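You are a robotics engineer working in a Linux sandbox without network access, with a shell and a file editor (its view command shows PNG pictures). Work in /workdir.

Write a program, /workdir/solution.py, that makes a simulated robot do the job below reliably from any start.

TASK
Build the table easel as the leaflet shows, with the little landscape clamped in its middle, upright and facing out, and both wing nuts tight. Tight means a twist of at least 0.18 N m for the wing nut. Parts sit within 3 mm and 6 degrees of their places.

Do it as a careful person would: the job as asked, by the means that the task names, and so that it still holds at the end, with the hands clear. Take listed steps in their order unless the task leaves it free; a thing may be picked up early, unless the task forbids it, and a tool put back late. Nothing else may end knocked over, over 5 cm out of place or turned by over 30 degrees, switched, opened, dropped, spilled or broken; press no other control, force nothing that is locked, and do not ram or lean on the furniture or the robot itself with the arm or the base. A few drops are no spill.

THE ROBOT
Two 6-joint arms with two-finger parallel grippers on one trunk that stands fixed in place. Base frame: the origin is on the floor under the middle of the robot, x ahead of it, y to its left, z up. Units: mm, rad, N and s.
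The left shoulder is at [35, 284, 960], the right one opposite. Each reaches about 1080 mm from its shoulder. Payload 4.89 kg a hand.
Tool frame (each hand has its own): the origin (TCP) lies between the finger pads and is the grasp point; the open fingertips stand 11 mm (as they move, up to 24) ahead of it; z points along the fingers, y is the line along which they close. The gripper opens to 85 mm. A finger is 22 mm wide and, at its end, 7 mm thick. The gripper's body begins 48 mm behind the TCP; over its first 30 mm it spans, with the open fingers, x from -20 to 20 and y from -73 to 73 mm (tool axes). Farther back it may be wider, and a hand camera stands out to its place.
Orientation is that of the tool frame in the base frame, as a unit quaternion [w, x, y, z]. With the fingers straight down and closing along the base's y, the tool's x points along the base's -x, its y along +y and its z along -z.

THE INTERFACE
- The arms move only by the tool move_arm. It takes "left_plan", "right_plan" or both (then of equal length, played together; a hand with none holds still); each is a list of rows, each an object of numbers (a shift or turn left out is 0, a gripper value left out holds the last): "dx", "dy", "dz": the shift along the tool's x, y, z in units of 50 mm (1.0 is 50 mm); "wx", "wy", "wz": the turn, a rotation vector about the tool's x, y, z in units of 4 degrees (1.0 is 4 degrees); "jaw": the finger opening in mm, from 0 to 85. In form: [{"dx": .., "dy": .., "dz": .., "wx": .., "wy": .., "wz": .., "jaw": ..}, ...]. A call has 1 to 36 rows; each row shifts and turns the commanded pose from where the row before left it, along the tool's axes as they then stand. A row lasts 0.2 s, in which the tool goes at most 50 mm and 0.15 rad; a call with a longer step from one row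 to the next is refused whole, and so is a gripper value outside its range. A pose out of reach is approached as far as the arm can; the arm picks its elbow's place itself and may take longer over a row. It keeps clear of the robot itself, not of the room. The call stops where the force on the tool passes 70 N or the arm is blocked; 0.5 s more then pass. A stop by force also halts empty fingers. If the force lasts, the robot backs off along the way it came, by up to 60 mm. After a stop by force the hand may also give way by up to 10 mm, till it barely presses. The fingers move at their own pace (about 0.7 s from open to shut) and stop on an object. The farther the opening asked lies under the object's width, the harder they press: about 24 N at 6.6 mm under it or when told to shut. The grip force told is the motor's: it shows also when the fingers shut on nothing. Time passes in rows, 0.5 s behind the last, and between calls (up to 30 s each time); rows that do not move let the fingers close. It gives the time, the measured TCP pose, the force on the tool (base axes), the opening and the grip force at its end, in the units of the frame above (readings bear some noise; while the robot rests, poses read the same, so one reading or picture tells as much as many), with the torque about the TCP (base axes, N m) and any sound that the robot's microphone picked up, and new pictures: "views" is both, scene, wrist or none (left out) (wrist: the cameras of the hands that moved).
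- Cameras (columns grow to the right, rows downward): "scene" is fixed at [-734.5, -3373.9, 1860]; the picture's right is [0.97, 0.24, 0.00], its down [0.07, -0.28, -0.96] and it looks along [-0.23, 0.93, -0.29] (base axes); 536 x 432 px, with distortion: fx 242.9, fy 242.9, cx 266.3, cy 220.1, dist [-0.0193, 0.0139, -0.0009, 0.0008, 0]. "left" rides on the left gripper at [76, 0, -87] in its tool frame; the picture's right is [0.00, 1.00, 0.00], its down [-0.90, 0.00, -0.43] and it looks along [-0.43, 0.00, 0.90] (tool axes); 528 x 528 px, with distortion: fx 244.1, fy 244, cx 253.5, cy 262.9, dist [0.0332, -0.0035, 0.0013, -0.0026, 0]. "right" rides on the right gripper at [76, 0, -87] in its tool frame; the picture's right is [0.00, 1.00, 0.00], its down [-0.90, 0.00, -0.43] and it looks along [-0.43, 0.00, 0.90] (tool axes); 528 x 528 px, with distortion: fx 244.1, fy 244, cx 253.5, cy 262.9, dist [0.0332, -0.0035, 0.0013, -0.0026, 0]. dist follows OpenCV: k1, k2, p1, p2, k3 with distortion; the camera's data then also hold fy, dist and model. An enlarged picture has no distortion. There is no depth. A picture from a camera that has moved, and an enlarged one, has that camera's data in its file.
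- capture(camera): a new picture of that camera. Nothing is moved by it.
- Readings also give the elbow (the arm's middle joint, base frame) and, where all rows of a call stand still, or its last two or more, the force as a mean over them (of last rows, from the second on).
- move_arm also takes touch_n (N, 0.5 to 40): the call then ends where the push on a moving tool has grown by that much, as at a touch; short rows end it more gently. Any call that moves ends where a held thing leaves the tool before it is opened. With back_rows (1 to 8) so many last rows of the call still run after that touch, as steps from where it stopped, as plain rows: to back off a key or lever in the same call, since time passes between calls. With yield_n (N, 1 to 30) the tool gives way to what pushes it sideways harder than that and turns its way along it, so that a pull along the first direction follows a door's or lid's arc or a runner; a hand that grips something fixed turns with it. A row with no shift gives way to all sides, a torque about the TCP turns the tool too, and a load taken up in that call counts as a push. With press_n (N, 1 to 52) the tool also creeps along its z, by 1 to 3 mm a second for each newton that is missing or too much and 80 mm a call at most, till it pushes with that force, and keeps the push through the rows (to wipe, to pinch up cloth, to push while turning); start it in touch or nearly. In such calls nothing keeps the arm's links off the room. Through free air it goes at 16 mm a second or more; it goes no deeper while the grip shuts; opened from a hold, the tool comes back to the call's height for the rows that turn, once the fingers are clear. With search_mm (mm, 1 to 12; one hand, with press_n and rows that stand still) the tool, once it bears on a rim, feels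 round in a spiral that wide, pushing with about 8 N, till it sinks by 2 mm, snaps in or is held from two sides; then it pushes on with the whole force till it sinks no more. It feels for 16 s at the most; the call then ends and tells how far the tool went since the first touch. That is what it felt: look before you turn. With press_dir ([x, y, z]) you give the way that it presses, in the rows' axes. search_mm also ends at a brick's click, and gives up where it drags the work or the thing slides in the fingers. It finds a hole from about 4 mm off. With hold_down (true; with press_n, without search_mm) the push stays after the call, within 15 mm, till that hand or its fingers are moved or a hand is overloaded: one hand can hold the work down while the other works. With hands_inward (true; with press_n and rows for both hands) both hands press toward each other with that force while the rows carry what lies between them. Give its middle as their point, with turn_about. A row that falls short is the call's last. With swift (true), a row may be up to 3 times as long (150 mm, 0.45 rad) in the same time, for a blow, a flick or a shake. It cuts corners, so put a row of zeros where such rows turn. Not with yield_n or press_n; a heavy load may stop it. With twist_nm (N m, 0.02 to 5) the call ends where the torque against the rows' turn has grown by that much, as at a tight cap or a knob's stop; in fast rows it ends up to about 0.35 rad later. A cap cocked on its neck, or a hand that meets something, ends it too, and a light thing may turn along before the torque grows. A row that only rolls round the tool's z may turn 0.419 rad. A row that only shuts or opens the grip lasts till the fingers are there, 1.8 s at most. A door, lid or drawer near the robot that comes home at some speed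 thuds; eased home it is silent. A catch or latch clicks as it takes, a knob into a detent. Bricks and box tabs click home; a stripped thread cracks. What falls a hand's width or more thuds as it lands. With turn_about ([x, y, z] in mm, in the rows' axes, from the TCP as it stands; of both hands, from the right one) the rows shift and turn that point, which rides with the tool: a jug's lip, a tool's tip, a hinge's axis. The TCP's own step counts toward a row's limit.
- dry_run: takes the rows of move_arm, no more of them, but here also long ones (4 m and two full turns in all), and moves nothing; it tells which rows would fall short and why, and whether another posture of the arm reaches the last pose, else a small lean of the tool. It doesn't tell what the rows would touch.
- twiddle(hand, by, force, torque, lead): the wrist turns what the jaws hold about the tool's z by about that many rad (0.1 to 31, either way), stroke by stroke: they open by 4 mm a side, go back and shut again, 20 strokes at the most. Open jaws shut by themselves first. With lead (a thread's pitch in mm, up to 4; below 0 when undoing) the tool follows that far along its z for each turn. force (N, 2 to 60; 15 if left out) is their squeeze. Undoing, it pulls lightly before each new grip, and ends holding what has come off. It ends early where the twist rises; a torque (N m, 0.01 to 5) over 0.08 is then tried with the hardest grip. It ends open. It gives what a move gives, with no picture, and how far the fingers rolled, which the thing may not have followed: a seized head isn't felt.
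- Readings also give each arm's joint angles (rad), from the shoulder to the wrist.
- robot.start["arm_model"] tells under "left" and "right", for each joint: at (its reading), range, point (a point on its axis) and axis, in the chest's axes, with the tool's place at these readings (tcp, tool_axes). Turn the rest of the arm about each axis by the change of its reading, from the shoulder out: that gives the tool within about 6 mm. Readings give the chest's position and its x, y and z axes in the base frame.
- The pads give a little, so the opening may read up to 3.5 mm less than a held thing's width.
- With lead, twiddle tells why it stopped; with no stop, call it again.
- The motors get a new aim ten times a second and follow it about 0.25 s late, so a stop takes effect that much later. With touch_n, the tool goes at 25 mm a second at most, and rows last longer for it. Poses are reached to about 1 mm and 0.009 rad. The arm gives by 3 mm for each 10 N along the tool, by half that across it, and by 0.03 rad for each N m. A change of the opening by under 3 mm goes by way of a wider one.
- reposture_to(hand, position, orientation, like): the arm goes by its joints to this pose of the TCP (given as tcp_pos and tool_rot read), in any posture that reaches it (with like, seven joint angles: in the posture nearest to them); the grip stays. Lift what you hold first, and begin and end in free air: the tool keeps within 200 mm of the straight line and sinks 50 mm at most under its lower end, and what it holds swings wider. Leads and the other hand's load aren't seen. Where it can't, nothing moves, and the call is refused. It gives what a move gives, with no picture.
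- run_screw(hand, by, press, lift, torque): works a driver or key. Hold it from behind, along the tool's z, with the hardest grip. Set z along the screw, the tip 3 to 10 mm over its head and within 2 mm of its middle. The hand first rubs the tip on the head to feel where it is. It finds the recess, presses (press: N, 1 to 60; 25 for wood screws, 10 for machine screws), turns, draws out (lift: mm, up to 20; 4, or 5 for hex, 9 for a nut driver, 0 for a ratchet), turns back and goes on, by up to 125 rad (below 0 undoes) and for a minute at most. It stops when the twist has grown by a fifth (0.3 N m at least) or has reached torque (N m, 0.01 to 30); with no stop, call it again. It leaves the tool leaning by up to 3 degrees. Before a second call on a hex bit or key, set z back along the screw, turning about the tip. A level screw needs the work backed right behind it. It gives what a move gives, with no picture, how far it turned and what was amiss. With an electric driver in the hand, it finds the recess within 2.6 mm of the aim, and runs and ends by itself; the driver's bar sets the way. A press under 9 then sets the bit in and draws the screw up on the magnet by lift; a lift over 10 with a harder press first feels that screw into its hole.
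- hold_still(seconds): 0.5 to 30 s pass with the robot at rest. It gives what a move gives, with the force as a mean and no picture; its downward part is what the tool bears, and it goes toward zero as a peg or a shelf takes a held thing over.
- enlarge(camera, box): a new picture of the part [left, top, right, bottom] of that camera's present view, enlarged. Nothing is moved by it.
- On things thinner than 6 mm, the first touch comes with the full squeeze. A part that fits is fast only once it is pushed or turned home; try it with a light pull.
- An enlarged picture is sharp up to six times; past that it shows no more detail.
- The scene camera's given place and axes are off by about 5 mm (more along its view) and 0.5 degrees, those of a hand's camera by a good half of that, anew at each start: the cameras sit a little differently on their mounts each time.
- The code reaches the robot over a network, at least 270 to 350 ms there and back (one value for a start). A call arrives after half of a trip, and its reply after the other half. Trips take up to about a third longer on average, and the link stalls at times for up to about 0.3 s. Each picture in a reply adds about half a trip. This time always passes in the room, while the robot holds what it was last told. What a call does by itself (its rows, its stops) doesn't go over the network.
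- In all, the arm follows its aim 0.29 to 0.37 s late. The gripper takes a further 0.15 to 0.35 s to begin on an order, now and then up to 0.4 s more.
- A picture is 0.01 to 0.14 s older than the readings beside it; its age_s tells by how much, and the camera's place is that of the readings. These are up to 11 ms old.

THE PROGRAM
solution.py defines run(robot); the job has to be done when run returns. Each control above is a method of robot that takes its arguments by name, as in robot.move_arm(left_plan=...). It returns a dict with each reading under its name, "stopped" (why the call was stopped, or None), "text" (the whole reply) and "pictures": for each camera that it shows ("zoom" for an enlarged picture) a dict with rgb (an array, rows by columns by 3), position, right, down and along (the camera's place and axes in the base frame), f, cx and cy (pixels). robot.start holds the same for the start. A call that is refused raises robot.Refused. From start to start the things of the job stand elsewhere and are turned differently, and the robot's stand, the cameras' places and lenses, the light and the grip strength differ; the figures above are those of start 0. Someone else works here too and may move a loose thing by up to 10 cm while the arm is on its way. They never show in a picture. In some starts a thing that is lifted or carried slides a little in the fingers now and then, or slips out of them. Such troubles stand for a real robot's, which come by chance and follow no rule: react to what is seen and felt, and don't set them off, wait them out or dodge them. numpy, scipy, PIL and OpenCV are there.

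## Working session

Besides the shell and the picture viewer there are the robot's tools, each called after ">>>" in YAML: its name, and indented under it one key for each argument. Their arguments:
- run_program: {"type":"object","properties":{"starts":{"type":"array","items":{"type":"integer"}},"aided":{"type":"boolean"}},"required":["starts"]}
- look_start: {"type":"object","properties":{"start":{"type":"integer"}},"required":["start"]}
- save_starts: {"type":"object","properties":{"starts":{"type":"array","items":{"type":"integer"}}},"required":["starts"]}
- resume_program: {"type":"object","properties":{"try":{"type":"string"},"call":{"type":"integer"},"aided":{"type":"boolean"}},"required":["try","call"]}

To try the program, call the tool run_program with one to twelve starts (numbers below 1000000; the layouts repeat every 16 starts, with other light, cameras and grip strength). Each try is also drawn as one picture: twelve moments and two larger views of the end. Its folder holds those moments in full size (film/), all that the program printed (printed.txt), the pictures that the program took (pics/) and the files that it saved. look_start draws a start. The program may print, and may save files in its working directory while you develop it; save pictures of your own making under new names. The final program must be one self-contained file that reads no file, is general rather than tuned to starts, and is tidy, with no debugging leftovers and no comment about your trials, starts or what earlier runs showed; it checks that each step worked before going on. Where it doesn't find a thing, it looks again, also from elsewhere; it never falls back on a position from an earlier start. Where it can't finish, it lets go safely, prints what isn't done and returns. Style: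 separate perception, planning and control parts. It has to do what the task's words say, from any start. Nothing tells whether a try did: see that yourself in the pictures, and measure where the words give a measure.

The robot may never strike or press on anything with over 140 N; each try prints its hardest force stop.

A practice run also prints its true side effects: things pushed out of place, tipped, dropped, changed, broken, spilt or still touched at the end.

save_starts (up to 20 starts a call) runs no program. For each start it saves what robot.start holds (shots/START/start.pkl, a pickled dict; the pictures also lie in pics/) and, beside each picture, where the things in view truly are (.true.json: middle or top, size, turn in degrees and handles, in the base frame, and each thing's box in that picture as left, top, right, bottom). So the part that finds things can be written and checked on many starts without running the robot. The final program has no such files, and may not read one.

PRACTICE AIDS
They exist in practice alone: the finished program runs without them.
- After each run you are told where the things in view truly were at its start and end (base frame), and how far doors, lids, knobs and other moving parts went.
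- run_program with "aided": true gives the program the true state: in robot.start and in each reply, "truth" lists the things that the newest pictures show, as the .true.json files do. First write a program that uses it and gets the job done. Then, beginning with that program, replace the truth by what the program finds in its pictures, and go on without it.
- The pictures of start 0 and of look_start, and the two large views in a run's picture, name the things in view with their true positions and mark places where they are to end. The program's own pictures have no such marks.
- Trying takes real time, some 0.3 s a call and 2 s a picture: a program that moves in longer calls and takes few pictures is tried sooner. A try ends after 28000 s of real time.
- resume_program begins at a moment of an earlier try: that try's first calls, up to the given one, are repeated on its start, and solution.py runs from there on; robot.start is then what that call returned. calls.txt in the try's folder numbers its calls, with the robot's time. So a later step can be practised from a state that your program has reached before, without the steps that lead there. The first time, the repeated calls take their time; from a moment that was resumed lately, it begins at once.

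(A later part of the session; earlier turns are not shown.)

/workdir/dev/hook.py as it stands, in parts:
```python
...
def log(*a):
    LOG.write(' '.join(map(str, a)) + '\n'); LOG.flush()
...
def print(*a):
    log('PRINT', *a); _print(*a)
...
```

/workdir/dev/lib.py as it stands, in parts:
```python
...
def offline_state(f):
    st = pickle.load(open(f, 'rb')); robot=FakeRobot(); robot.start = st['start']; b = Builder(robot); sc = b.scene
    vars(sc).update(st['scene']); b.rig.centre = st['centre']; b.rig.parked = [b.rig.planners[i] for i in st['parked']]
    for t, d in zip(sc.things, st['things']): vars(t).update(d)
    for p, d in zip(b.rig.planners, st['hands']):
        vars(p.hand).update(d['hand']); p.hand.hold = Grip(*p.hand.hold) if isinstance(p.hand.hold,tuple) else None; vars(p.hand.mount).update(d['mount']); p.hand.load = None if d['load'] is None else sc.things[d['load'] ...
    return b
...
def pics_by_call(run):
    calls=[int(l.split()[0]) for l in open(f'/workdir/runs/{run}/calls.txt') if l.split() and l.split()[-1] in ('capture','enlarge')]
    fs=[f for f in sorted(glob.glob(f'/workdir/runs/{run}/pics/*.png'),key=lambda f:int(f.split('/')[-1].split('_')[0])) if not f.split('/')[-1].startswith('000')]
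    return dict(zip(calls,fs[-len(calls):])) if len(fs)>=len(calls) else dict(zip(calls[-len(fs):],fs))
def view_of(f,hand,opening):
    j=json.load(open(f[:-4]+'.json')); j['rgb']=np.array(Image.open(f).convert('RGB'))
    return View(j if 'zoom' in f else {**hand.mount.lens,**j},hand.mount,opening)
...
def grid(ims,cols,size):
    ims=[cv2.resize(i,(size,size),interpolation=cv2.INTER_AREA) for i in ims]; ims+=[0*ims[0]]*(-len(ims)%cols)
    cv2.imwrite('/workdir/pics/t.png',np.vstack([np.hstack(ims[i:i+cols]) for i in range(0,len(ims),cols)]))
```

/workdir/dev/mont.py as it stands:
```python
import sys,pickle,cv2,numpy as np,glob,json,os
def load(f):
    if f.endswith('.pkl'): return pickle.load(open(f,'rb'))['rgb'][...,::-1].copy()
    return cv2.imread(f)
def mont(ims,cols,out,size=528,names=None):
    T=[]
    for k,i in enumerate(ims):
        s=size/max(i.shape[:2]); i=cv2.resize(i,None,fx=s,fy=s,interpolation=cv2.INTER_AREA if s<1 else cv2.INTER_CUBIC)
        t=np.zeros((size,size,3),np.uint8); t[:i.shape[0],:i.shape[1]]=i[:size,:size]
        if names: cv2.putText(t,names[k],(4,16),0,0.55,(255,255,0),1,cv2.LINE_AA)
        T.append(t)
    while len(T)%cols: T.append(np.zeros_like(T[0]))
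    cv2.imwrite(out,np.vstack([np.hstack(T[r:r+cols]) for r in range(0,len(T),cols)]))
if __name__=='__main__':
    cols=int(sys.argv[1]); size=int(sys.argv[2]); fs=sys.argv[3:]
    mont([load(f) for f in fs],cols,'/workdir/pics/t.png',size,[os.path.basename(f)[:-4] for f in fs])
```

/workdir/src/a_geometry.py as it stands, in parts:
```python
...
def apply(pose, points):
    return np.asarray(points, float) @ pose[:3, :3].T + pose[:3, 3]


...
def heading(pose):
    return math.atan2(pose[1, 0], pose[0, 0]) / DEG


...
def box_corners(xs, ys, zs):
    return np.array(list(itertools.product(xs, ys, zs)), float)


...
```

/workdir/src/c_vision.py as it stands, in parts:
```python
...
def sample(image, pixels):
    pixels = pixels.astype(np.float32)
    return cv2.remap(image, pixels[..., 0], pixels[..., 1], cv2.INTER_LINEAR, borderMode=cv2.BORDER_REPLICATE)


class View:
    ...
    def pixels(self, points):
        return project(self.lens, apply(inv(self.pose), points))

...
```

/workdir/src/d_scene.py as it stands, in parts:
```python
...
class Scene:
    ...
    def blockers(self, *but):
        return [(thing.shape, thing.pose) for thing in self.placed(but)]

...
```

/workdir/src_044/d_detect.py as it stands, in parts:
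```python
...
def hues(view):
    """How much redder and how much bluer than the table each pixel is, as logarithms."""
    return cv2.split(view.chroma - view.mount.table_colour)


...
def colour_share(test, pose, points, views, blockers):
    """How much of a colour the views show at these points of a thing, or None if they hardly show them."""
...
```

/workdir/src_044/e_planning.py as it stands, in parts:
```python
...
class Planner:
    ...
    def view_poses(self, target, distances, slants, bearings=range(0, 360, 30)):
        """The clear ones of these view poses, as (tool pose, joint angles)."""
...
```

```bash
cd /workdir && cat src/e_planning.py; cat dev/s4.py dev/s2.py; cat dev/hook.py
```

```text
# ======================================================================================
# Planning, part 1: the arms' kinematics, clearances and routes.
# ======================================================================================

POINTING_DOWN = np.diag([1.0, -1.0, -1.0, 1.0])


def chain(a, b, count, radius):
    """Spheres (x, y, z, radius) from a to b, for one pair of points or a batch of them."""
    a, b = np.asarray(a, float), np.asarray(b, float)
    centres = np.stack([a + (b - a) * k for k in np.linspace(0, 1, count)], axis=-2)
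    return np.concatenate([centres, np.full(centres.shape[:-1] + (1,), float(radius))], axis=-1)


@functools.lru_cache(maxsize=64)
def hand_spheres(opening):
    """The gripper and its camera as spheres in the tool frame."""
    tip, pad = fingertip_reach(opening), opening / 2
    spheres = [chain((0, 0, -120), (0, 0, -180), 4, 41), chain((0, -20, -67), (0, 20, -67), 3, 21),
               chain((0, -20, -90), (0, 20, -90), 3, 26), chain((-46, 0, -95), (-46, 0, -110), 2, 17),
               chain((82, 0, -100), (82, 0, -100), 1, 22), chain((45, 0, -117), (62, 0, -109), 2, 11)]
    for side in (-1, 1):
        spheres.append(chain((-7.5, side * (pad + 3.5), tip - 3.7), (7.5, side * (pad + 3.5), tip - 3.7), 4, 3.7))
        for x in (-1, 1):
            spheres += [chain((5 * x, side * (pad + 7), tip - 15), (5 * x, side * (pad + 7), tip - 35), 3, 7),
                        chain((6 * x, side * (pad + 23), tip - 47), (6 * x, side * 58, tip - 98), 5, 10),
                        chain((11 * x, side * (pad + 9), tip - 45), (11 * x, side * 15, -75), 3, 9)]
    return np.vstack(spheres)


@functools.lru_cache(maxsize=None)
def shape_spheres(shape):
    """Points all over a part, as spheres of no size."""
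    points = np.vstack([shape.corners, shape.points])
    _, picked = np.unique(np.rint(points / 14), axis=0, return_index=True)
    return np.c_[points[picked], np.zeros(len(picked))]


def carried(poses, spheres):
    """Spheres given in a moving frame, at each of its poses."""
    centres = np.einsum("nij,kj->nki", poses[:, :3, :3], spheres[:, :3]) + poses[:, None, :3, 3]
    return np.concatenate([centres, np.broadcast_to(spheres[:, 3:], centres.shape[:2] + (1,))], axis=2)


def sphere_gaps(a, b):
    """For each step, the least gap between two sets of spheres."""
    p, q = a[..., :3], b[..., :3].swapaxes(1, 2)
    squares = (p * p).sum(axis=2, keepdims=True) + (q * q).sum(axis=1, keepdims=True) - 2 * p @ q
    return ((np.sqrt(np.abs(squares)) - b[:, None, :, 3]).min(axis=2) - a[..., 3]).min(axis=1)


class Kinematics:
    """One six-joint arm, in the posture with its elbow up and its wrist outward."""

    def __init__(self, model, chest):
        points, axes = np.array(model["point"]) + chest, np.array(model["axis"])
        across = axes[1]
        self.foot, self.side = points[0], np.sign(axes[0][2])
        self.upper = np.linalg.norm(np.cross(points[3] - points[1], across))
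        self.fore = np.linalg.norm(np.cross(points[4] - points[3], across))
        self.offset = abs((points[5] - points[0]) @ across)
        self.link = abs((points[6] - points[5]) @ axes[5])
        self.hand = abs((np.array(model["tcp"]) + chest - points[5]) @ axes[6])
        self.limits = np.delete(np.array(model["range"]), 2, axis=0) + (0.04, -0.04)
        self.limits[2] = 0.22, 2.76
        self.limits[4] = 0.45, 2.48

    def forward(self, joints):
        """Tool poses and the spheres of the links, for a batch of joint angles."""
        q = np.atleast_2d(joints).T[:, :, None]
        out = np.hstack([np.cos(q[0]), np.sin(self.side * q[0]), 0 * q[0]])
        inward = self.side * np.cross(UP, out)
        elbow = self.foot + self.upper * (np.sin(q[1]) * out + np.cos(q[1]) * UP)
        start = elbow + self.fore * (np.sin(q[1] + q[2]) * out + np.cos(q[1] + q[2]) * UP)
        pitch = q[1] + q[2] - q[3]
        link = np.cos(pitch) * out - np.sin(pitch) * UP
        z = -(np.cos(pitch) * UP + np.sin(pitch) * out) * np.sin(q[4]) + inward * np.cos(q[4])
        x = -link * np.cos(q[5]) - np.cross(z, link) * np.sin(self.side * q[5])
        second = start + self.offset * inward
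        third = second + self.link * link
        poses = np.tile(np.eye(4), (len(z), 1, 1))
        poses[:, :3] = np.stack([x, np.cross(z, x), z, third + self.hand * z], axis=2)
        foot = self.foot + 0 * out
        trunk = np.hstack([chain(foot - 130 * UP, foot, 3, 68),
                           chain(foot + 138 * inward, elbow + 138 * inward, 7, 60),
                           chain(elbow, elbow + 70 * inward, 2, 62)])
        wrist = np.hstack([chain(start - 15 * inward, second, 4, 46), chain(second - 20 * link, third, 4, 46),
                           chain(third - 20 * z, third + 35 * z, 2, 45)])
        return poses, trunk, chain(elbow, start, 9, 46), wrist

    def tool(self, joints):
        return self.forward(joints)[0][0]

    def spheres(self, joints):
        """The whole arm, roughly, with its hand and camera."""
        poses, *links = self.forward(joints)
        hand = np.vstack([chain((0, 0, -20), (0, 0, -140), 3, 70), (82, 0, -100, 25)])
        return np.vstack([link[0] for link in links] + [carried(poses, hand)[0]])

    def solve(self, pose):
        """The joint angles for a tool pose, or None where it is out of reach."""
        x, z = pose[:3, 0], pose[:3, 2]
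        third = pose[:3, 3] - self.hand * z - self.foot
        radius = math.hypot(third[0], third[1])
        if radius < self.offset + 25:
            return None
        bearing = math.atan2(third[1], third[0]) - self.side * math.asin(self.offset / radius)
        out = np.array([math.cos(bearing), math.sin(bearing), 0.0])
        swing = math.acos(np.clip(self.side * (out[0] * z[1] - out[1] * z[0]), -1, 1))
        pitch = math.atan2(-z @ out, -z[2])
        link = math.cos(pitch) * out - math.sin(pitch) * UP
        ahead, high = (third - self.link * link) @ out, (third - self.link * link)[2]
        bend = (ahead ** 2 + high ** 2 - self.upper ** 2 - self.fore ** 2) / (2 * self.upper * self.fore)
        if abs(bend) > 1:
            return None
        elbow = math.acos(bend)
        shoulder = math.atan2(ahead, high) - math.atan2(self.fore * math.sin(elbow), self.upper + self.fore * bend)
        roll = self.side * math.atan2(pose[:3, 1] @ link, -x @ link)
        joints = np.array([self.side * bearing, shoulder, elbow, shoulder + elbow - pitch, swing, roll])
        return joints if ((joints >= self.limits[:, 0]) & (joints <= self.limits[:, 1])).all() else None

    def trace(self, poses):
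        """Joint angles for a row of close tool poses, as far as the arm can follow them."""
        joints = []
        for pose in poses:
            solved = self.solve(pose)
            if solved is None or joints and np.abs(solved - joints[-1]).max() > 0.5:
                break
            joints.append(solved)
        return np.array(joints)


def between(a, b, step, angle):
    """Poses from a to b, both included, at most a step (mm) and an angle (degrees) apart."""
    twist = pose_twist(inv(a) @ b)
    count = max(1, math.ceil(np.linalg.norm(twist[:3]) / step), math.ceil(np.linalg.norm(twist[3:]) / DEG / angle))
    return [a @ twist_pose(twist * k / count) for k in range(count + 1)]


def through(poses, step, angle):
    """Poses along straight moves through these poses."""
    return poses[:1] + [pose for a, b in zip(poses, poses[1:]) for pose in between(a, b, step, angle)[1:]]


class Planner:
    """Clearances and routes for one arm, among the things of the scene and the other arm."""

    STAND = Solid(box_corners((-140, 160), (-530, 530), (745, 797)))
    MAST = chain((-40, 0, 820), (-40, 0, 1560), 12, 60)
    MARGIN = 22.0
    FOLDED = (-0.2, 1.6, 1.4, math.pi / 2)
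    PARKED = np.array([-0.5, -0.3, 1.1, 0.8, math.pi / 2, 0.0])
    SWEEP = np.array([1, 1, 0.6, 0.5, 0.4, 0.2])    # about how far the hand goes with each joint, in m

    def __init__(self, hand, other, scene):
        self.hand, self.other, self.scene = hand, other, scene
        self.arm = hand.arm
        self.bumps = np.zeros((0, 6))    # joint angles at which the arm has met something unknown

    def own_spheres(self, jaw=None):
        """The hand as it is, with its load, and as it will be once its fingers have gone to this opening."""
        hand = self.hand
        spheres = [hand_spheres(opening) for opening in {round(hand.opening), round(jaw or hand.opening)}]
        if hand.load:
            spheres.append(carried(hand.held[None], shape_spheres(hand.load.shape))[0])
        return np.vstack(spheres)

    def clearance(self, joints, spheres, ignore=(), other_aside=False):
        """The least gap at each set of joint angles, with these spheres (tool frame) for the hand."""
        poses, trunk, forearm, wrist = self.arm.forward(joints)
        hand = carried(poses, spheres)
        moving = np.hstack([hand, wrist, forearm])
        whole = np.hstack([moving, trunk[:, 3:]])
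        other = self.other.arm.spheres(self.PARKED if other_aside else self.other.joints)
        reach = (np.linalg.norm(moving[..., :2] - self.arm.foot[:2], axis=2) + moving[..., 3]).max(axis=1)
        from_bumps = np.abs(np.atleast_2d(joints)[:, None] - self.bumps) @ self.SWEEP * 1000
        return np.min([self.scene.gaps(moving, ignore).min(axis=1),
                       from_bumps.min(axis=1, initial=math.inf) - 150,
                       (self.scene.elbowroom if self.scene.wall is None else math.inf) - reach,
                       (self.STAND.clearance(moving[..., :3]) - moving[..., 3]).min(axis=1) - 8,
                       (self.STAND.clearance(forearm[..., :3]) - forearm[..., 3]).min(axis=1) - 36,
                       sphere_gaps(whole, self.MAST[None]),
                       sphere_gaps(whole, other[None]) - 35,
                       sphere_gaps(hand, np.hstack([trunk, forearm[:, :-1]])) - 30,
                       sphere_gaps(wrist, trunk) - 20], axis=0)

    def lowest(self, joints, opening):
        """The height of the lowest point of the hand and wrist."""
        poses, _, _, wrist = self.arm.forward(joints)
        spheres = np.hstack([carried(poses, hand_spheres(opening)), wrist])
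        return (spheres[..., 2] - spheres[..., 3]).min()

    def exits(self, pose, room):
        """Ways out from a tool pose that close in on nothing, as (length, joint angles), shortest first.

        They lead back along the fingers or not, then up, and inward too where the reach demands it.
        """
        inward = unit((self.arm.foot - pose[:3, 3]) * (1, 1, 0))
        exits = {}
        for back, share in itertools.product((0, 72), (0.0, 0.3, 0.8)):
            corner = pose @ shift(z=-back)
            path = [pose @ shift(z=-step) for step in range(0, back, 12)]
            path += [shift(*(height * (UP + share * inward))) @ corner for height in range(0, 372, 12)]
            joints = self.arm.trace(path)
            if len(joints):
                gaps = room(joints)
                clear = np.logical_and.accumulate(gaps >= min(gaps[0] - 2.0, self.MARGIN)).sum()
                for steps in (0, 4, 9, 15, 22, 30):
                    if back // 12 + steps < clear:
                        exits.setdefault(back + 12 * steps, joints[:back // 12 + steps + 1])
        return sorted(exits.items(), key=first)

    def route(self, goal, jaw=None):
        """Joint angles along a clear way from where the arm is to a tool pose, or None."""
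        room = functools.partial(self.clearance, spheres=self.own_spheres(jaw))
        starts = self.exits(self.hand.aim, room) or [(0, self.hand.joints[None])]
        ends = self.exits(goal, room)
        if not ends or room(ends[0][1][0])[0] < -2.0:
            return None
        for (_, out), (_, back) in sorted(itertools.product(starts, ends), key=lambda pair: pair[0][0] + pair[1][0]):
            way = self.extended(out, back[-1], room)
            if way is not None:
                return np.vstack([way, back[-2::-1]])
        return self.detour([way for _, way in starts], [way for _, way in ends], room)

    def extended(self, way, joints, room):
        """A way, led on to these joint angles, or None if that is not passable."""
        link = np.linspace(way[-1], joints, 2 + int(np.abs((joints - way[-1]) * self.SWEEP).max() / 0.02))
        return np.vstack([way[:-1], link]) if self.passable(link, room) else None

    def detour(self, starts, ends, room):
        """A route by way of scattered postures, the nearest first: ways grow from both ends till two meet."""
        random = np.random.default_rng(0)
        a, b = starts[0][0], ends[0][0]
        folded = np.r_[(a[0] + b[0]) / 2, self.FOLDED, (a[5] + b[5]) / 2]
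        stops = random.dirichlet((0.6, 0.6, 0.6), 700) @ np.array([a, b, folded]) + random.normal(0, 0.25, (700, 6))
        stops = np.clip(stops, *self.arm.limits.T)
        level = self.arm.forward(np.vstack([a, b, stops]))[0][:, 2, 2]
        stops = stops[level[2:] < level[:2].max() + 0.2]
        stops = stops[room(stops) > self.MARGIN + 10]
        for stop in sorted(stops, key=lambda stop: self.apart(a, stop) + self.apart(stop, b))[::2]:
            grown = []
            for ways in starts, ends:
                nearest = sorted(ways, key=lambda way: self.apart(way[-1], stop))[:2]
                way = next((way for way in (self.extended(way, stop, room) for way in nearest) if way is not None), None)
                if way is not None:
                    ways.append(way)
                    grown.append(way)
            if len(grown) == 2:
                return self.shortened(np.vstack([grown[0], grown[1][-2::-1]]), room)
        return None

    def shortened(self, way, room):
        """A way with its needless bends cut off."""
        for share in (0.1, 0.25, 0.4, 0.55):
            start = int(share * len(way))
            for end in range(int(0.9 * len(way)), start + 4, -max(3, len(way) // 8)):
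                cut = self.extended(way[:start + 1], way[end], room)
                if cut is not None:
                    way = np.vstack([cut, way[end + 1:]])
                    break
        return way

    def passable(self, joints, room):
        """Whether a way keeps the margin. Near its ends it may have less, but must not close in."""
        points = self.arm.forward(joints)[0][:, :3, 3]
        needed = np.full(len(joints), self.MARGIN)
        for point, gap in zip(points[[0, -1]], room(joints[[0, -1]])):
            needed = np.minimum(needed, gap - 2.0 + 0.15 * np.maximum(np.linalg.norm(points - point, axis=1) - 40, 0))
        return all((room(joints[k::4]) >= needed[k::4]).all() for k in (0, 2, 1, 3) if k < len(joints))

    def view_pose(self, target, bearing, slant, distance):
        """A tool pose whose camera sees the target from this bearing, slanted from the vertical."""
        frame = turn("z", bearing) @ POINTING_DOWN @ turn("y", -max(0.0, slant - 20))
        way = apply(turn("z", bearing) @ turn("y", slant), UP)
        return shift(*(target + distance * way - apply(frame, self.hand.mount.camera[:3, 3]))) @ frame

    def view_poses(self, target, distances, slants, bearings=range(0, 360, 30)):
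        """The clear ones of these view poses, as (tool pose, joint angles)."""
        poses = [self.view_pose(target, *spot) for spot in itertools.product(bearings, slants, distances)]
        solved = [(pose, q) for pose, q in ((pose, self.arm.solve(pose)) for pose in poses) if q is not None]
        if not solved:
            return []
        gaps = self.clearance([q for _, q in solved], self.own_spheres(), other_aside=True)
        return [pair for pair, gap in zip(solved, gaps) if gap > self.MARGIN]

    def apart(self, a, b):
        """A measure of how far the arm has to move between two sets of joint angles."""
        return float(np.abs(a - b) @ self.SWEEP)

    def travel(self, joints):
        return self.apart(self.hand.joints, joints)
from lib import *
out=pickle.load(open('/workdir/data/fallen.pkl','rb'))
def scoops():
    R=[]
    for side,k in itertools.product((0,180),range(4)):
        L,Wd=(130,180) if k%2==0 else (180,130)
        edge=shift(z=65)@turn('y',90*k)@turn('z',side)@shift(0,-8,L/2)
        for (off,sw),a,flip,depth in itertools.product([(o*(Wd/2-14),0) for o in (-1,-.5,0,.5,1)]+[(Wd/2,45)],(0,15,30,42),(0,180),(20,12)):
            w=(16+depth*math.sin(a*DEG))/math.cos(a*DEG)
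            pose=edge@shift(off)@turn('y',sw)@turn('x',-a)@shift(0,w/2,fingertip_reach(w)-depth-(6 if sw else 0))@turn('z',flip)@POINTING_DOWN
            R.append((pose,round(w+7),(k,round(off),sw,a,flip,depth)))
    return R
G=scoops()
for run,p in sorted(out.items()):
    b=offline_state(last_state(run)); sc=b.scene; th=sc.canvas; th.pose=p; ok=[]; why=collections.Counter()
    for (g,op,tag),pl in itertools.product(G,b.rig.planners):
        tool=p@g
        if pose_slant(tool)>80: continue
        sp=carried(np.array([tool,tool@shift(z=-20),tool@shift(z=-45)]),hand_spheres(op))
        if (sp[...,2]-sp[...,3]).min()<sc.table-.5: continue
        if sc.gaps(sp,[th,'table']).min()<2: why['things']+=1; continue
        if pl.arm.solve(tool) is None: why['reach']+=1; continue
        c=b.chooser.path_cost(pl,[tool@shift(z=-STANDOFF),tool],op,[th])
        if c<1e9: ok.append((round(float(c+tag[3]/10),1),pl.hand.side[0],round(pose_slant(tool)),tag))
        else: why['path']+=1
    print(run,'tilt %.0f'%lean(p),len(ok),dict(why),sorted(ok)[:2])
from lib import *
def canvassy(view): return np.maximum(papery(view), painted(view))
def sheet_places(views, ground, table, count, blockers):
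    image = ground.fused(views, table + 28, map(canvassy, views), blockers)
    inside = box_corners(np.linspace(-80, 80, 9), np.linspace(-55, 55, 6), (0,))
    outside = np.vstack([box_corners((-100, 100), np.linspace(-55, 55, 6), (0,)), box_corners(np.linspace(-80, 80, 9), (-75, 75), (0,))])
    return patch_places(image, inside, [outside], range(0, 180, 5), ground, table, count)
LY=resting('canvas',turn('x',90)); ims=[]; out={}
for run,b,d,V,W in drops():
    t=d['truth']
    if t['tilt']<45: continue
    sc=b.scene; th=sc.canvas; t0=time.time()
    for views in (V,W):
        res=[]
        for p in sheet_places(views,Ground(np.r_[d['near'][:2],0],340,4.0),sc.table,2,sc.blockers(th)):
            g=raised(p@LY,12); bl=[x for x in sc.blockers(th) if x[0] in (SHAPES['upright'],SHAPES['ledge'],SHAPES['leaflet'])]
            for loose in (1.0,0.5,0.25):
                g=fit_pose(th.shape,g,views,freedom_in(shift(z=65),loose*np.array((6,9,6)),loose*np.array((11,3,8))),bl)
            res.append((agreement(th.shape,g,views,bl),g,p))
        l,g,p=max(res,key=first); c=apply(g,th.shape.corners)
        print(run,'%.2f'%l,[round(r[0],2) for r in res],(p[:3,3]-t['centre'])[:2],c.mean(0)-t['centre'],'yaw %.1f'%((heading(g)-t['yaw']+90)%180-90),'tilt %.0f/%d'%(lean(g),t['tilt']),np.array([c[:,2].min(),c[:,2].max()])-t['foot_top_z'])
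    out[run]=g
pickle.dump(out,open('/tmp/poses.pkl','wb'))


# ---------------- dev hook ----------------
import pickle, json, time, os, traceback
np.set_printoptions(precision=1, suppress=True, linewidth=170)
CFG = json.load(open('/workdir/dev/cfg.json'))
LOG = open('log.txt', 'w')
def log(*a):
    LOG.write(' '.join(map(str, a)) + '\n'); LOG.flush()
class Spy:
    def __init__(self, robot):
        self.r, self.n, self.start, self.Refused, self.truth, self.t = robot, 0, robot.start, robot.Refused, {}, 0
    def __getattr__(self, name):
        def call(**kw):
            if DROP['at'] is not None and name == 'move_arm':
                key = [k for k in kw if k.endswith('plan')][0]; rows = kw[key]
                if 'touch_n' in kw: DROP['at'] = None
                elif len(rows) >= DROP['at']:
                    at, DROP['at'] = DROP['at'], None; DROP['left'] -= 1; log('DROPPING at row', at)
                    rows = rows[:at + 1]; rows[max(at - 3, 0)]['jaw'] = 23.0
                    call(**{key: rows}); call(**{key: [{}] * 3}); reply = call(**{key: [{'jaw': 0.0}]})
                    return dict(reply, stopped='the held thing left the tool')
                else: DROP['at'] -= len(rows)
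            reply = getattr(self.r, name)(**kw); self.n += 1
            side = 'left' if 'left_plan' in kw or kw.get('camera') == 'left' else 'right'
            if name == 'hold_still': side = getattr(self, 'side', 'right')
            self.side = side
            o = {k: (len(v) if k.endswith('plan') else v) for k, v in kw.items()}
            jaws = [r['jaw'] for k, v in kw.items() if k.endswith('plan') for r in v if 'jaw' in r]
            g = lambda k: np.array(reply.get(side + '_' + k, np.nan))
            self.t = reply.get('t', self.t)
            if name not in ("capture","enlarge"): log(f'  #{self.n} t{self.t:.0f} {name} {o} {jaws or ""} tcp', g('tcp_pos'), 'F', g('ft_force'), 'T', g('ft_torque') * 100, 'gap', g('finger_gap'), (reply['stopped'] or '').replace('the force on the tool changed by as much as was asked; the commanded pose now lies on the row\'s line, as far along as the tool got','TOUCH').replace('the torque grew by the amount asked; the commanded pose is now the measured one','TWIST'), ' '.join(l for l in reply['text'].split('\n') if 'sound' in l.lower() or 'heard' in l.lower()))
            x = {k: v for k, v in reply.items() if k not in self.start and 'allow' not in k and 'mean force' not in k and k not in ('taken', 'truth') and 'as was asked' not in str(v) and 'amount asked' not in str(v) and k != 'heard'}
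            if x: log('     EXTRA', x)
            if reply.get('truth'): self.truth = reply['truth']
            return reply
        return call
DROP = dict(at=None, left=CFG.get('drops', 0))
SPY = None; BUILDER = None
NAMES = {'base': 'easel base', 'upright': 'easel upright', 'ledge': 'dark easel ledge', 'canvas': 'little landscape', 'clamp': 'pale easel clamp', 'rail': 'head rail', 'nut': 'wing nut', 'leaflet': 'leaflet'}
def peek(hand, *kinds):
    hand.picture()
    for t in SPY.truth:
        if t['name'] in [NAMES[k] for k in kinds] and (t['name'] != 'wing nut' or np.linalg.norm(t['centre'] - hand.tool[:3, 3]) < 60): log('      truth', t['name'].split()[-1], t['centre'], 'yaw', t['yaw'], 'tilt', t['tilt'], 'foot', t['foot_top_z'][0])
def kind_of(shape): return next(k for k, v in SHAPES.items() if v is shape)
_fit = fit_pose; FITS = []; QUIET = [0]
def fit_pose(shape, guess, views, freedom, blockers=(), search=True):
    pose = _fit(shape, guess, views, freedom, blockers, search)
    if not QUIET[0]:
        k = kind_of(shape); mid = apply(pose, (shape.low + shape.high) / 2)
        T = [t for t in SPY.truth if t['name'] == NAMES.get(k)]
        t = min(T, key=lambda t: np.linalg.norm(t['centre'] - mid)) if T else None
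        log(f'    fit {k} moved', pose_twist(inv(guess) @ pose) * [1, 1, 1, 57.3, 57.3, 57.3], 'agree %.2f' % agreement(shape, pose, views, blockers), *(('vs truth', mid - t['centre'], 'yaw %.1f' % ((heading(pose) - t['yaw'] + 90) % 180 - 90), 'tilt %.1f/%s' % (lean(pose), t['tilt'])) if t else ()))
        for i, v in enumerate(views):
            if not hasattr(v, 'im'): v.im = np.asarray(v.lens['rgb'])[..., ::-1].copy(); v.name = 'ov/%03d_%d.jpg' % (SPY.n, i)
            e = Edges(shape, pose, v, blockers)
            if len(e.points):
                for p, o, s in zip(e.pixels, *e.match(1.5)):
                    cv2.circle(v.im, tuple(np.rint(p * 16).astype(int)), 12, (0, 255, 0) if abs(o) < 1.8 * e.slack and s > .2 else (0, 0, 255), -1, cv2.LINE_AA, 4)
            cv2.imwrite(v.name.replace('/', '_'), v.im)
        if CFG.get('keep'):
            FITS.append(dict(n=SPY.n, kind=k, guess=guess, pose=pose, freedom=freedom, search=search, blockers=[(kind_of(s), p) for s, p in blockers], truth=t,
                             views=[(v.lens, v.mount.given, v.mount.correction, v.mount.table_colour, v.opening) for v in views]))
    return pose
def wrap(cls, name, quiet=False, show=lambda r: ''):
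    f = getattr(cls, name)
    def g(*a, **k):
        t0 = time.process_time(); QUIET[0] += quiet
        if not quiet and QUIET[0] == 0: log(f'> {name}', *[x.kind for x in a if isinstance(x, Thing)], *[x for x in a if isinstance(x, str)])
        try: r = f(*a, **k)
        finally: QUIET[0] -= quiet
        if quiet and QUIET[0] == 0: log(f'< {name} cpu {time.process_time() - t0:.0f}', show(r))
        return r
    setattr(cls, name, g)
def show_carry(r):
    thing, c = r
    return c and f'{thing.kind} {c.planner.hand.side} cost {c.cost:.1f} slant {pose_slant(thing.pose @ c.grip.pose):.0f} open {c.grip.opening} ' + ('RELAY %s' % c.goal[:3, 3] if c.seat is None else '')
wrap(Looker, 'find_base', True); wrap(Looker, 'calibrate', True); wrap(Scene, 'find', True, lambda r: [t.kind for t in r]); wrap(Chooser, 'next_carry', True, show_carry)
for n, f in list(vars(Builder).items()):
    if callable(f) and n not in ('__init__', 'holder', 'build', 'fetch', 'advance'): wrap(Builder, n)
wrap(Looker, 'relocate'); wrap(Looker, 'relocate_easel')
_vinit = View.__init__
def vinit(self, picture, mount, opening): _vinit(self, picture, mount, opening); self.opening = opening
View.__init__ = vinit
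def save_state(b):
    sc = b.scene
    st = dict(scene={k: getattr(sc, k) for k in ('headroom', 'table', 'clutter', 'patch', 'holder_empty', 'wall')}, things=[{k: v for k, v in vars(t).items() if k != 'shape'} for t in sc.things], centre=b.rig.centre,
              parked=[b.rig.planners.index(p) for p in b.rig.parked],
              hands=[dict(hand={k: (v and tuple(v) if k == 'hold' else v) for k, v in vars(p.hand).items() if k not in ('robot', 'arm', 'mount', 'load')}, mount=vars(p.hand.mount), load=p.hand.load and sc.things.index(p.hand.load)) for p in b.rig.planners],
              start={k: v for k, v in SPY.start.items()})
    try: pickle.dump(st, open('state_%d.pkl' % SPY.n, 'wb')); log('STATE', SPY.n)
    except Exception as e: log('NOSTATE', e)
def load_state(robot, f):
    st = pickle.load(open(f, 'rb')); now = robot.start; robot.start = st['start']; b = Builder(robot); sc = b.scene
    vars(sc).update(st['scene']); b.rig.centre = st['centre']; b.rig.parked = [b.rig.planners[i] for i in st['parked']]
    for t, d in zip(sc.things, st['things']): vars(t).update(d)
    for p, d in zip(b.rig.planners, st['hands']):
        vars(p.hand).update(d['hand']); p.hand.hold = p.hand.hold and Grip(*p.hand.hold); 't' in now and p.hand.take_readings(now); vars(p.hand.mount).update(d['mount']); p.hand.load = None if d['load'] is None else sc.things[d['load']]
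    robot.n = int(f.split('_')[-1][:-4]); b.looker.survey = lambda: None; sc.face_out = lambda: None
    return b
_mount = Builder.mount
def mount(self, *a):
    save_state(self); return _mount(self, *a)
Builder.mount = mount
def after(cls, name, fn):
    f = getattr(cls, name)
    def g(*a, **k):
        r = f(*a, **k); fn(r, *a); return r
    setattr(cls, name, g)
after(Looker, 'fit_mounted', lambda r, s, hand, part: (log('   OFF', part.kind, r), [log('      truth', t['name'].split()[-1], t['centre'], 'yaw', t['yaw'], 'tilt', t['tilt'], 'foot', t['foot_top_z'][0]) for t in SPY.truth if t['name'] in (NAMES['base'], NAMES[part.kind])]))
after(Wrench, 'draw_tight', lambda r, s: log('   TWIST %.2f height %.1f' % (r, s.height)))
after(Scene, 'put', lambda r, s, th, pose: QUIET[0] and log('    put', th.kind, th.middle, 'yaw %.0f lean %.0f' % (heading(pose), lean(pose))))
RND = np.random.default_rng()
def arm_drop(r, s, thing, hand, grip):
    if thing.kind == 'canvas' and DROP['left'] > 0 and hand.hold.width > 0:
        u = RND.random(); DROP['at'] = int(RND.integers(5, 7) if u < 0.25 else RND.integers(12, 20) if u < 0.65 else RND.integers(20, 34))
after(Builder, 'grasp', arm_drop)
_rec = Builder.recover
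def recover(self, planner):
    peek(planner.hand, planner.hand.load.kind); return _rec(self, planner)
Builder.recover = recover
_print = print
def print(*a):
    log('PRINT', *a); _print(*a)
_run = run
def run(robot):
    global SPY, Builder
    SPY = Spy(robot); t0 = time.time()
    b = load_state(SPY, CFG['state']) if CFG.get('state') else Builder(SPY)
    try:
        if CFG.get('script'): exec(open(CFG['script']).read(), dict(globals(), b=b, robot=SPY))
        else: Builder = lambda robot: b; _run(SPY)
    except Exception: log(traceback.format_exc()[-900:]); print(traceback.format_exc().split('\n')[-2])
    save_state(b)
    if FITS: pickle.dump(FITS, open('fits.pkl', 'wb'))
    print('calls', SPY.n, 'cpu', round(time.process_time()), 'real', round(time.time() - t0))
```

```bash
cd /workdir && cat dev/lib.py dev/s5.py; ls runs | tail -40 | tr '\n' ' '; sed -n 1,110p src/c_vision.py
```

```text
import sys, glob, json, pickle, time
sys.path.insert(0,'/workdir/dev')
from mont import mont
for f in sorted(glob.glob('/workdir/src/*.py')): exec(compile(open(f).read(),f,'exec'))
np.set_printoptions(precision=2,suppress=True,linewidth=160)
def truth_of(s):
    th={}
    for c in ['left','right','scene']:
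        for t in json.load(open(f'/workdir/shots/{s%16}/pics/000_{c}.true.json'))['things']: th[(t['name'],tuple(t['centre']))]=t
    return list(th.values())
def draw(shape,pose,view,blockers=(),im=None):
    im=np.asarray(view.lens['rgb'])[...,::-1].copy() if im is None else im
    e=Edges(shape,pose,view,blockers)
    if len(e.points)==0: return im
    o,s=e.match(1.5)
    for p,oo,ss in zip(e.pixels,o,s):
        cv2.circle(im,tuple(np.rint(p*16).astype(int)),14,(0,255,0) if abs(oo)<1.8*e.slack and ss>.2 else (0,0,255),-1,cv2.LINE_AA,4)
    return im
def load_survey(s):
    d=pickle.load(open(f'/workdir/data/s{s}.pkl','rb')); st=d['start']; side=d['main']
    m=Mount(pose_from_axes(st['arm_model'][side]['tool_axes'],st[side+'_tcp_pos']),st['pictures'][side])
    return d,m,[View(p,m,85) for p in d['wide']],[View(p,m,85) for p in d['zoom']]
def load_fits(run):
    F=pickle.load(open(f'/workdir/runs/{run}/fits.pkl','rb')); cache={}
    for f in F:
        vs=[]
        for lens,given,corr,col,op in f['views']:
            if id(lens) not in cache:
                m=Mount.__new__(Mount); m.given,m.correction,m.table_colour,m.lens=given,corr,col,lens
                cache[id(lens)]=View(lens,m,op)
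            vs.append(cache[id(lens)])
        f['views']=vs; f['shape']=SHAPES[f['kind']]; f['blockers']=[(SHAPES[k],p) for k,p in f['blockers']]
    return F
class FakeRobot: pass
def offline_state(f):
    st = pickle.load(open(f, 'rb')); robot=FakeRobot(); robot.start = st['start']; b = Builder(robot); sc = b.scene
    vars(sc).update(st['scene']); b.rig.centre = st['centre']; b.rig.parked = [b.rig.planners[i] for i in st['parked']]
    for t, d in zip(sc.things, st['things']): vars(t).update(d)
    for p, d in zip(b.rig.planners, st['hands']):
        vars(p.hand).update(d['hand']); p.hand.hold = Grip(*p.hand.hold) if isinstance(p.hand.hold,tuple) else None; vars(p.hand.mount).update(d['mount']); p.hand.load = None if d['load'] is None else sc.things[d['load']]
    return b
from PIL import Image
def run_views(run, b, lo=1, hi=10**6, zoom=False):
    out=[]
    for f in sorted(glob.glob(f'/workdir/runs/{run}/pics/*.png')):
        n,cam=f.split('/')[-1][:-4].split('_')[:2]
        if not lo<=int(n)<=hi or cam not in ('left','right'): continue
        j=json.load(open(f[:-4]+'.json')); j['rgb']=np.array(Image.open(f).convert('RGB'))
        hand=b.rig.planners[cam=='right'].hand
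        j={**hand.mount.lens, **j}
        v=View(j,hand.mount,85); v.n=int(n); out.append(v)
    return out
def pics_by_call(run):
    calls=[int(l.split()[0]) for l in open(f'/workdir/runs/{run}/calls.txt') if l.split() and l.split()[-1] in ('capture','enlarge')]
    fs=[f for f in sorted(glob.glob(f'/workdir/runs/{run}/pics/*.png'),key=lambda f:int(f.split('/')[-1].split('_')[0])) if not f.split('/')[-1].startswith('000')]
    return dict(zip(calls,fs[-len(calls):])) if len(fs)>=len(calls) else dict(zip(calls[-len(fs):],fs))
def view_of(f,hand,opening):
    j=json.load(open(f[:-4]+'.json')); j['rgb']=np.array(Image.open(f).convert('RGB'))
    return View(j if 'zoom' in f else {**hand.mount.lens,**j},hand.mount,opening)
def last_state(run): return sorted(glob.glob(f'/workdir/runs/{run}/state_*.pkl'),key=lambda f:int(f.split('_')[-1][:-4]))[-1]
def replay_survey(run, find=True):
    """Builder + wide views of a run's survey, from its saved pictures."""
    s=int(run.split('start')[1]); robot=FakeRobot(); robot.start=pickle.load(open(f'/workdir/shots/{s%16}/start.pkl','rb'))
    for c in ('left','right'):
        j=json.load(open(f'/workdir/runs/{run}/pics/000_{c}.json')); robot.start['pictures'][c].update({k:j[k] for k in ('f','fy','cx','cy','dist') if k in j})
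    b=Builder(robot); sc=b.scene; pl=b.rig.surveyor(); P=list(pics_by_call(run).items())
    iz=[i for i,(n,f) in enumerate(P) if 'zoom' in f]; z=[iz[0]]
    while len(z)<5 and z[-1]+2 in iz: z.append(z[-1]+2)
    V=lambda i:view_of(P[i][1],pl.hand,85)
    views=[V(i) for i in range(z[0]-1)]; level=table_height(views[:2],b.rig.centre-280*UP); centre=np.r_[b.rig.centre[:2],level]
    pl.hand.mount.table_colour=None
    b.looker.find_base(views,centre)
    b.looker.look_around_base=lambda p:([V(i-1) for i in z],[V(i) for i in z])
    views+=b.looker.calibrate(pl); sc.table=sc.base.pose[2,3]
    more=[V(i) for i in range(z[-1]+1,iz[len(z)])]
    if find: sc.find([t for t in sc.things if t is not sc.holder and t.kind!='nut'],views,centre,560)
    return b,views,more,centre
def drops(pattern='043'):
    for f in sorted(glob.glob(f'/workdir/runs/{pattern}*/drop.pkl')):
        run=f.split('/')[-2]; d=pickle.load(open(f,'rb')); b=offline_state(last_state(run)); hand=b.rig.planners[d['side']=='right'].hand
        yield run,b,d,[View(l,hand.mount,d['opening']) for l in d['first']],[View(l,hand.mount,d['opening']) for l in d['more']]
def grid(ims,cols,size):
    ims=[cv2.resize(i,(size,size),interpolation=cv2.INTER_AREA) for i in ims]; ims+=[0*ims[0]]*(-len(ims)%cols)
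    cv2.imwrite('/workdir/pics/t.png',np.vstack([np.hstack(ims[i:i+cols]) for i in range(0,len(ims),cols)]))
from lib import *
import re
for f in sorted(glob.glob('/workdir/runs/045_*/log.txt')):
    run=f.split('/')[-2]; L=open(f).read(); i=L.rfind('> check_facing'); m=re.search(r"#(\d+) t\d+ move_arm \{'(\w+)_plan",L[i:]); n,side=int(m[1]),m[2]
    fs=sorted(glob.glob(f'/workdir/runs/{run}/state_*.pkl'),key=lambda f:int(f.split('_')[-1][:-4])); b=offline_state(fs[4]); sc=b.scene; pl=b.rig.planners[side=='right']
    P=pics_by_call(run); v=view_of(P[min(k for k in P if k>n)],pl.hand,32); th=sc.canvas; bl=sc.blockers()
    front=len(pl.view_poses(th.middle,(300,380,460),(35,50),heading(th.pose)+np.array([-125,-90,-55])))
    r=[colour_share(lambda v:hues(v)[1],th.pose,box_corners(range(-70,71,20),(-8.2,),(z-8,z+8)),[v],bl) for z in range(20,125,14)]
    print(run,front,np.array([np.nan if x is None else x for x in r]))
041_start124 041_start125 041_start126 041_start127 041_start129 042_start4 043_start131 043_start132 043_start134 043_start135 043_start136 043_start137 043_start138 043_start139 043_start141 043_start142 043_start143 043_start144 044_start1004 044_start1005 044_start1006 044_start1007 044_start1008 044_start1009 044_start1010 044_start1011 044_start1012 044_start1013 044_start1014 044_start1015 045_start1005 045_start1008 045_start1012 045_start1014 045_start148 045_start153 045_start157 045_start164 045_start169 045_start180 

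# ======================================================================================
# Perception, part 1: pictures, and fitting a shape's edges to them.
# ======================================================================================

def fingertip_reach(opening):
    """How far the fingertips stand ahead of the TCP; they swing forward as they shut."""
    swing = math.asin(opening / 114.3 - 0.087)
    return 11.0 + 53.5 * (math.cos(swing) - math.cos(41 * DEG))


def gripper_shape(opening):
    """What of the gripper can come between its own camera and the work, in the tool frame."""
    shape = Shape()
    tip, pad = fingertip_reach(opening), opening / 2
    shape.solid(box_corners((-20, 20), (-36, 36), (-100, -54)))
    for side in (-1, 1):
        shape.solid(np.vstack([box_corners((-11, 11), (side * pad, side * (pad + 7)), (tip,)),
                               box_corners((-11, 11), (side * pad, side * (pad + 14)), (tip - 8, tip - 38))]))
        shape.solid(np.vstack([box_corners((-19, 19), (side * pad, side * (pad + 30)), (tip - 36,)),
                               box_corners((-19, 19), (side * 6, side * 72), (-80,))]))
    return shape


class Mount:
    """Where a hand's camera sits: as the robot gives it, and the correction found for it."""

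    def __init__(self, tool, picture):
        self.given = inv(tool) @ self.given_pose(picture)
        self.correction = np.eye(4)
        self.lens = picture
        self.table_colour = None

    @staticmethod
    def given_pose(picture):
        return pose_from_axes([picture["right"], picture["down"], picture["along"]], picture["position"])

    @property
    def camera(self):
        return self.given @ self.correction


def project(lens, local):
    """Pixels of points given in the camera's frame."""
    depth = np.maximum(local[..., 2], 1.0)
    x, y = local[..., 0] / depth, local[..., 1] / depth
    if "dist" in lens:
        k1, k2, p1, p2, k3 = lens["dist"]
        r2 = np.minimum(x * x + y * y, 4.0)
        gain = 1 + r2 * (k1 + r2 * (k2 + r2 * k3)) + 2 * p1 * np.clip(y, -2, 2) + 2 * p2 * np.clip(x, -2, 2)
        x, y = x * gain + p2 * r2, y * gain + p1 * r2
    return np.stack([lens["f"] * x + lens["cx"], lens.get("fy", lens["f"]) * y + lens["cy"]], axis=-1)


def sample(image, pixels):
    pixels = pixels.astype(np.float32)
    return cv2.remap(image, pixels[..., 0], pixels[..., 1], cv2.INTER_LINEAR, borderMode=cv2.BORDER_REPLICATE)


class View:
    """A hand camera's picture, with its place and its colour gradients."""

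    def __init__(self, picture, mount, opening):
        self.lens, self.mount = picture, mount
        self.tool = Mount.given_pose(picture) @ inv(mount.given)
        self.gripper = gripper_shape(opening)
        self.lab = cv2.cvtColor(np.asarray(picture["rgb"], np.float32) / 255, cv2.COLOR_RGB2LAB)
        smooth = cv2.GaussianBlur(self.lab, (0, 0), 0.8)
        self.gx = cv2.Sobel(smooth, cv2.CV_32F, 1, 0, scale=1 / 8)
        self.gy = cv2.Sobel(smooth, cv2.CV_32F, 0, 1, scale=1 / 8)

    @property
    def pose(self):
        return self.tool @ self.mount.camera

    @property
    def eye(self):
        return self.pose[:3, 3]

    def chroma(self):
        logs = np.log(cv2.GaussianBlur(np.float32(self.lens["rgb"]), (0, 0), 0.6) + 8)
        return logs[..., ::2] - logs[..., 1:2]

    def clear(self):
        """A mask of the pixels that the gripper leaves free."""
        mask = np.pad(1 - self.covered([(self.gripper, self.tool)])[1:-1, 1:-1], 1)
        return cv2.erode(mask, np.ones((7, 7)))

    def covered(self, blockers):
        """A mask of the pixels that show these (shape, pose) pairs."""
        mask = np.zeros(self.lab.shape[:2], np.float32)
        for shape, pose in blockers:
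            for solid in shape.solids:
                corners = np.clip(self.pixels(apply(pose, solid.corners)), -2e4, 2e4)
                cv2.fillConvexPoly(mask, cv2.convexHull(np.rint(corners).astype(np.int32)), 1)
        return mask

    def pixels(self, points):
        return project(self.lens, apply(inv(self.pose), points))

    def shows(self, points, blockers=()):
        """Which points lie in the picture, clear of the gripper and of the (shape, pose) blockers."""
        local = apply(inv(self.pose), points)
        pixels = project(self.lens, local)
        height, width = self.lab.shape[:2]
        seen = (local[:, 2] > 20) & (pixels > 4).all(axis=1) & (pixels < (width - 5, height - 5)).all(axis=1)
        for shape, pose, margin in [(self.gripper, self.tool, 1.0)] + [(s, p, -0.3) for s, p in blockers]:
```

```bash
cd /workdir/dev && export OMP_NUM_THREADS=1 && cat > s5.py <<'E'
from lib import *
ims=[]
for f in sorted(glob.glob('/workdir/runs/04[15]_*/log.txt')):
    run=f.split('/')[-2]
    fs=sorted(glob.glob(f'/workdir/runs/{run}/state_*.pkl'),key=lambda f:int(f.split('_')[-1][:-4]))
    if len(fs)<6: continue
    b=offline_state(fs[4]); sc=b.scene; n=int(fs[4].split('_')[-1][:-4])
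    P=pics_by_call(run); 
    if not P: continue
    f=P[max(k for k in P if k<=n)]; side='right' if 'right' in f else 'left'; pl=b.rig.planners[side=='right']
    v=view_of(f,pl.hand,32); th=sc.canvas; bl=sc.blockers()
    front=len(pl.view_poses(th.middle,(300,380,460),(35,50),heading(th.pose)+np.array([-125,-90,-55])))
    X,Z=np.meshgrid(np.linspace(-100,100,200),np.linspace(165,-35,200)); pts=np.dstack([X,0*X-8,Z])
    ims.append(sample(np.asarray(v.lens['rgb'])[...,::-1].copy(),v.pixels(apply(th.pose,pts))))
    r=[colour_share(lambda v:hues(v)[1],th.pose,box_corners(range(-70,71,20),(-8.2,),(z-5,z+5)),[v],bl) for z in range(20,125,14)]
    print(run,front,np.array([np.nan if x is None else x for x in r]))
grid(ims,8,150)
E
python3 s5.py
```

```text
045_start1005 8 [0.15 0.26 0.19 0.06 0.19 0.29 0.29 0.31]
045_start1008 18 [0.13 0.24 0.18 0.03 0.15 0.28 0.28 0.31]
045_start1012 18 [0.17 0.28 0.19 0.05 0.19 0.32 0.32 0.34]
045_start1014 18 [0.15 0.25 0.17 0.04 0.17 0.29 0.28 0.31]
045_start148 18 [0.16 0.27 0.22 0.07 0.16 0.31 0.31 0.33]
045_start153 9 [0.15 0.26 0.19 0.06 0.19 0.3  0.3  0.32]
045_start157 8 [0.14 0.24 0.2  0.06 0.15 0.28 0.27 0.3 ]
045_start164 6 [0.17 0.27 0.21 0.09 0.2  0.3  0.3  0.32]
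045_start169 9 [0.12 0.23 0.18 0.05 0.15 0.27 0.27 0.3 ]
045_start180 6 [0.19 0.28 0.21 0.09 0.21 0.32 0.32 0.33]
```

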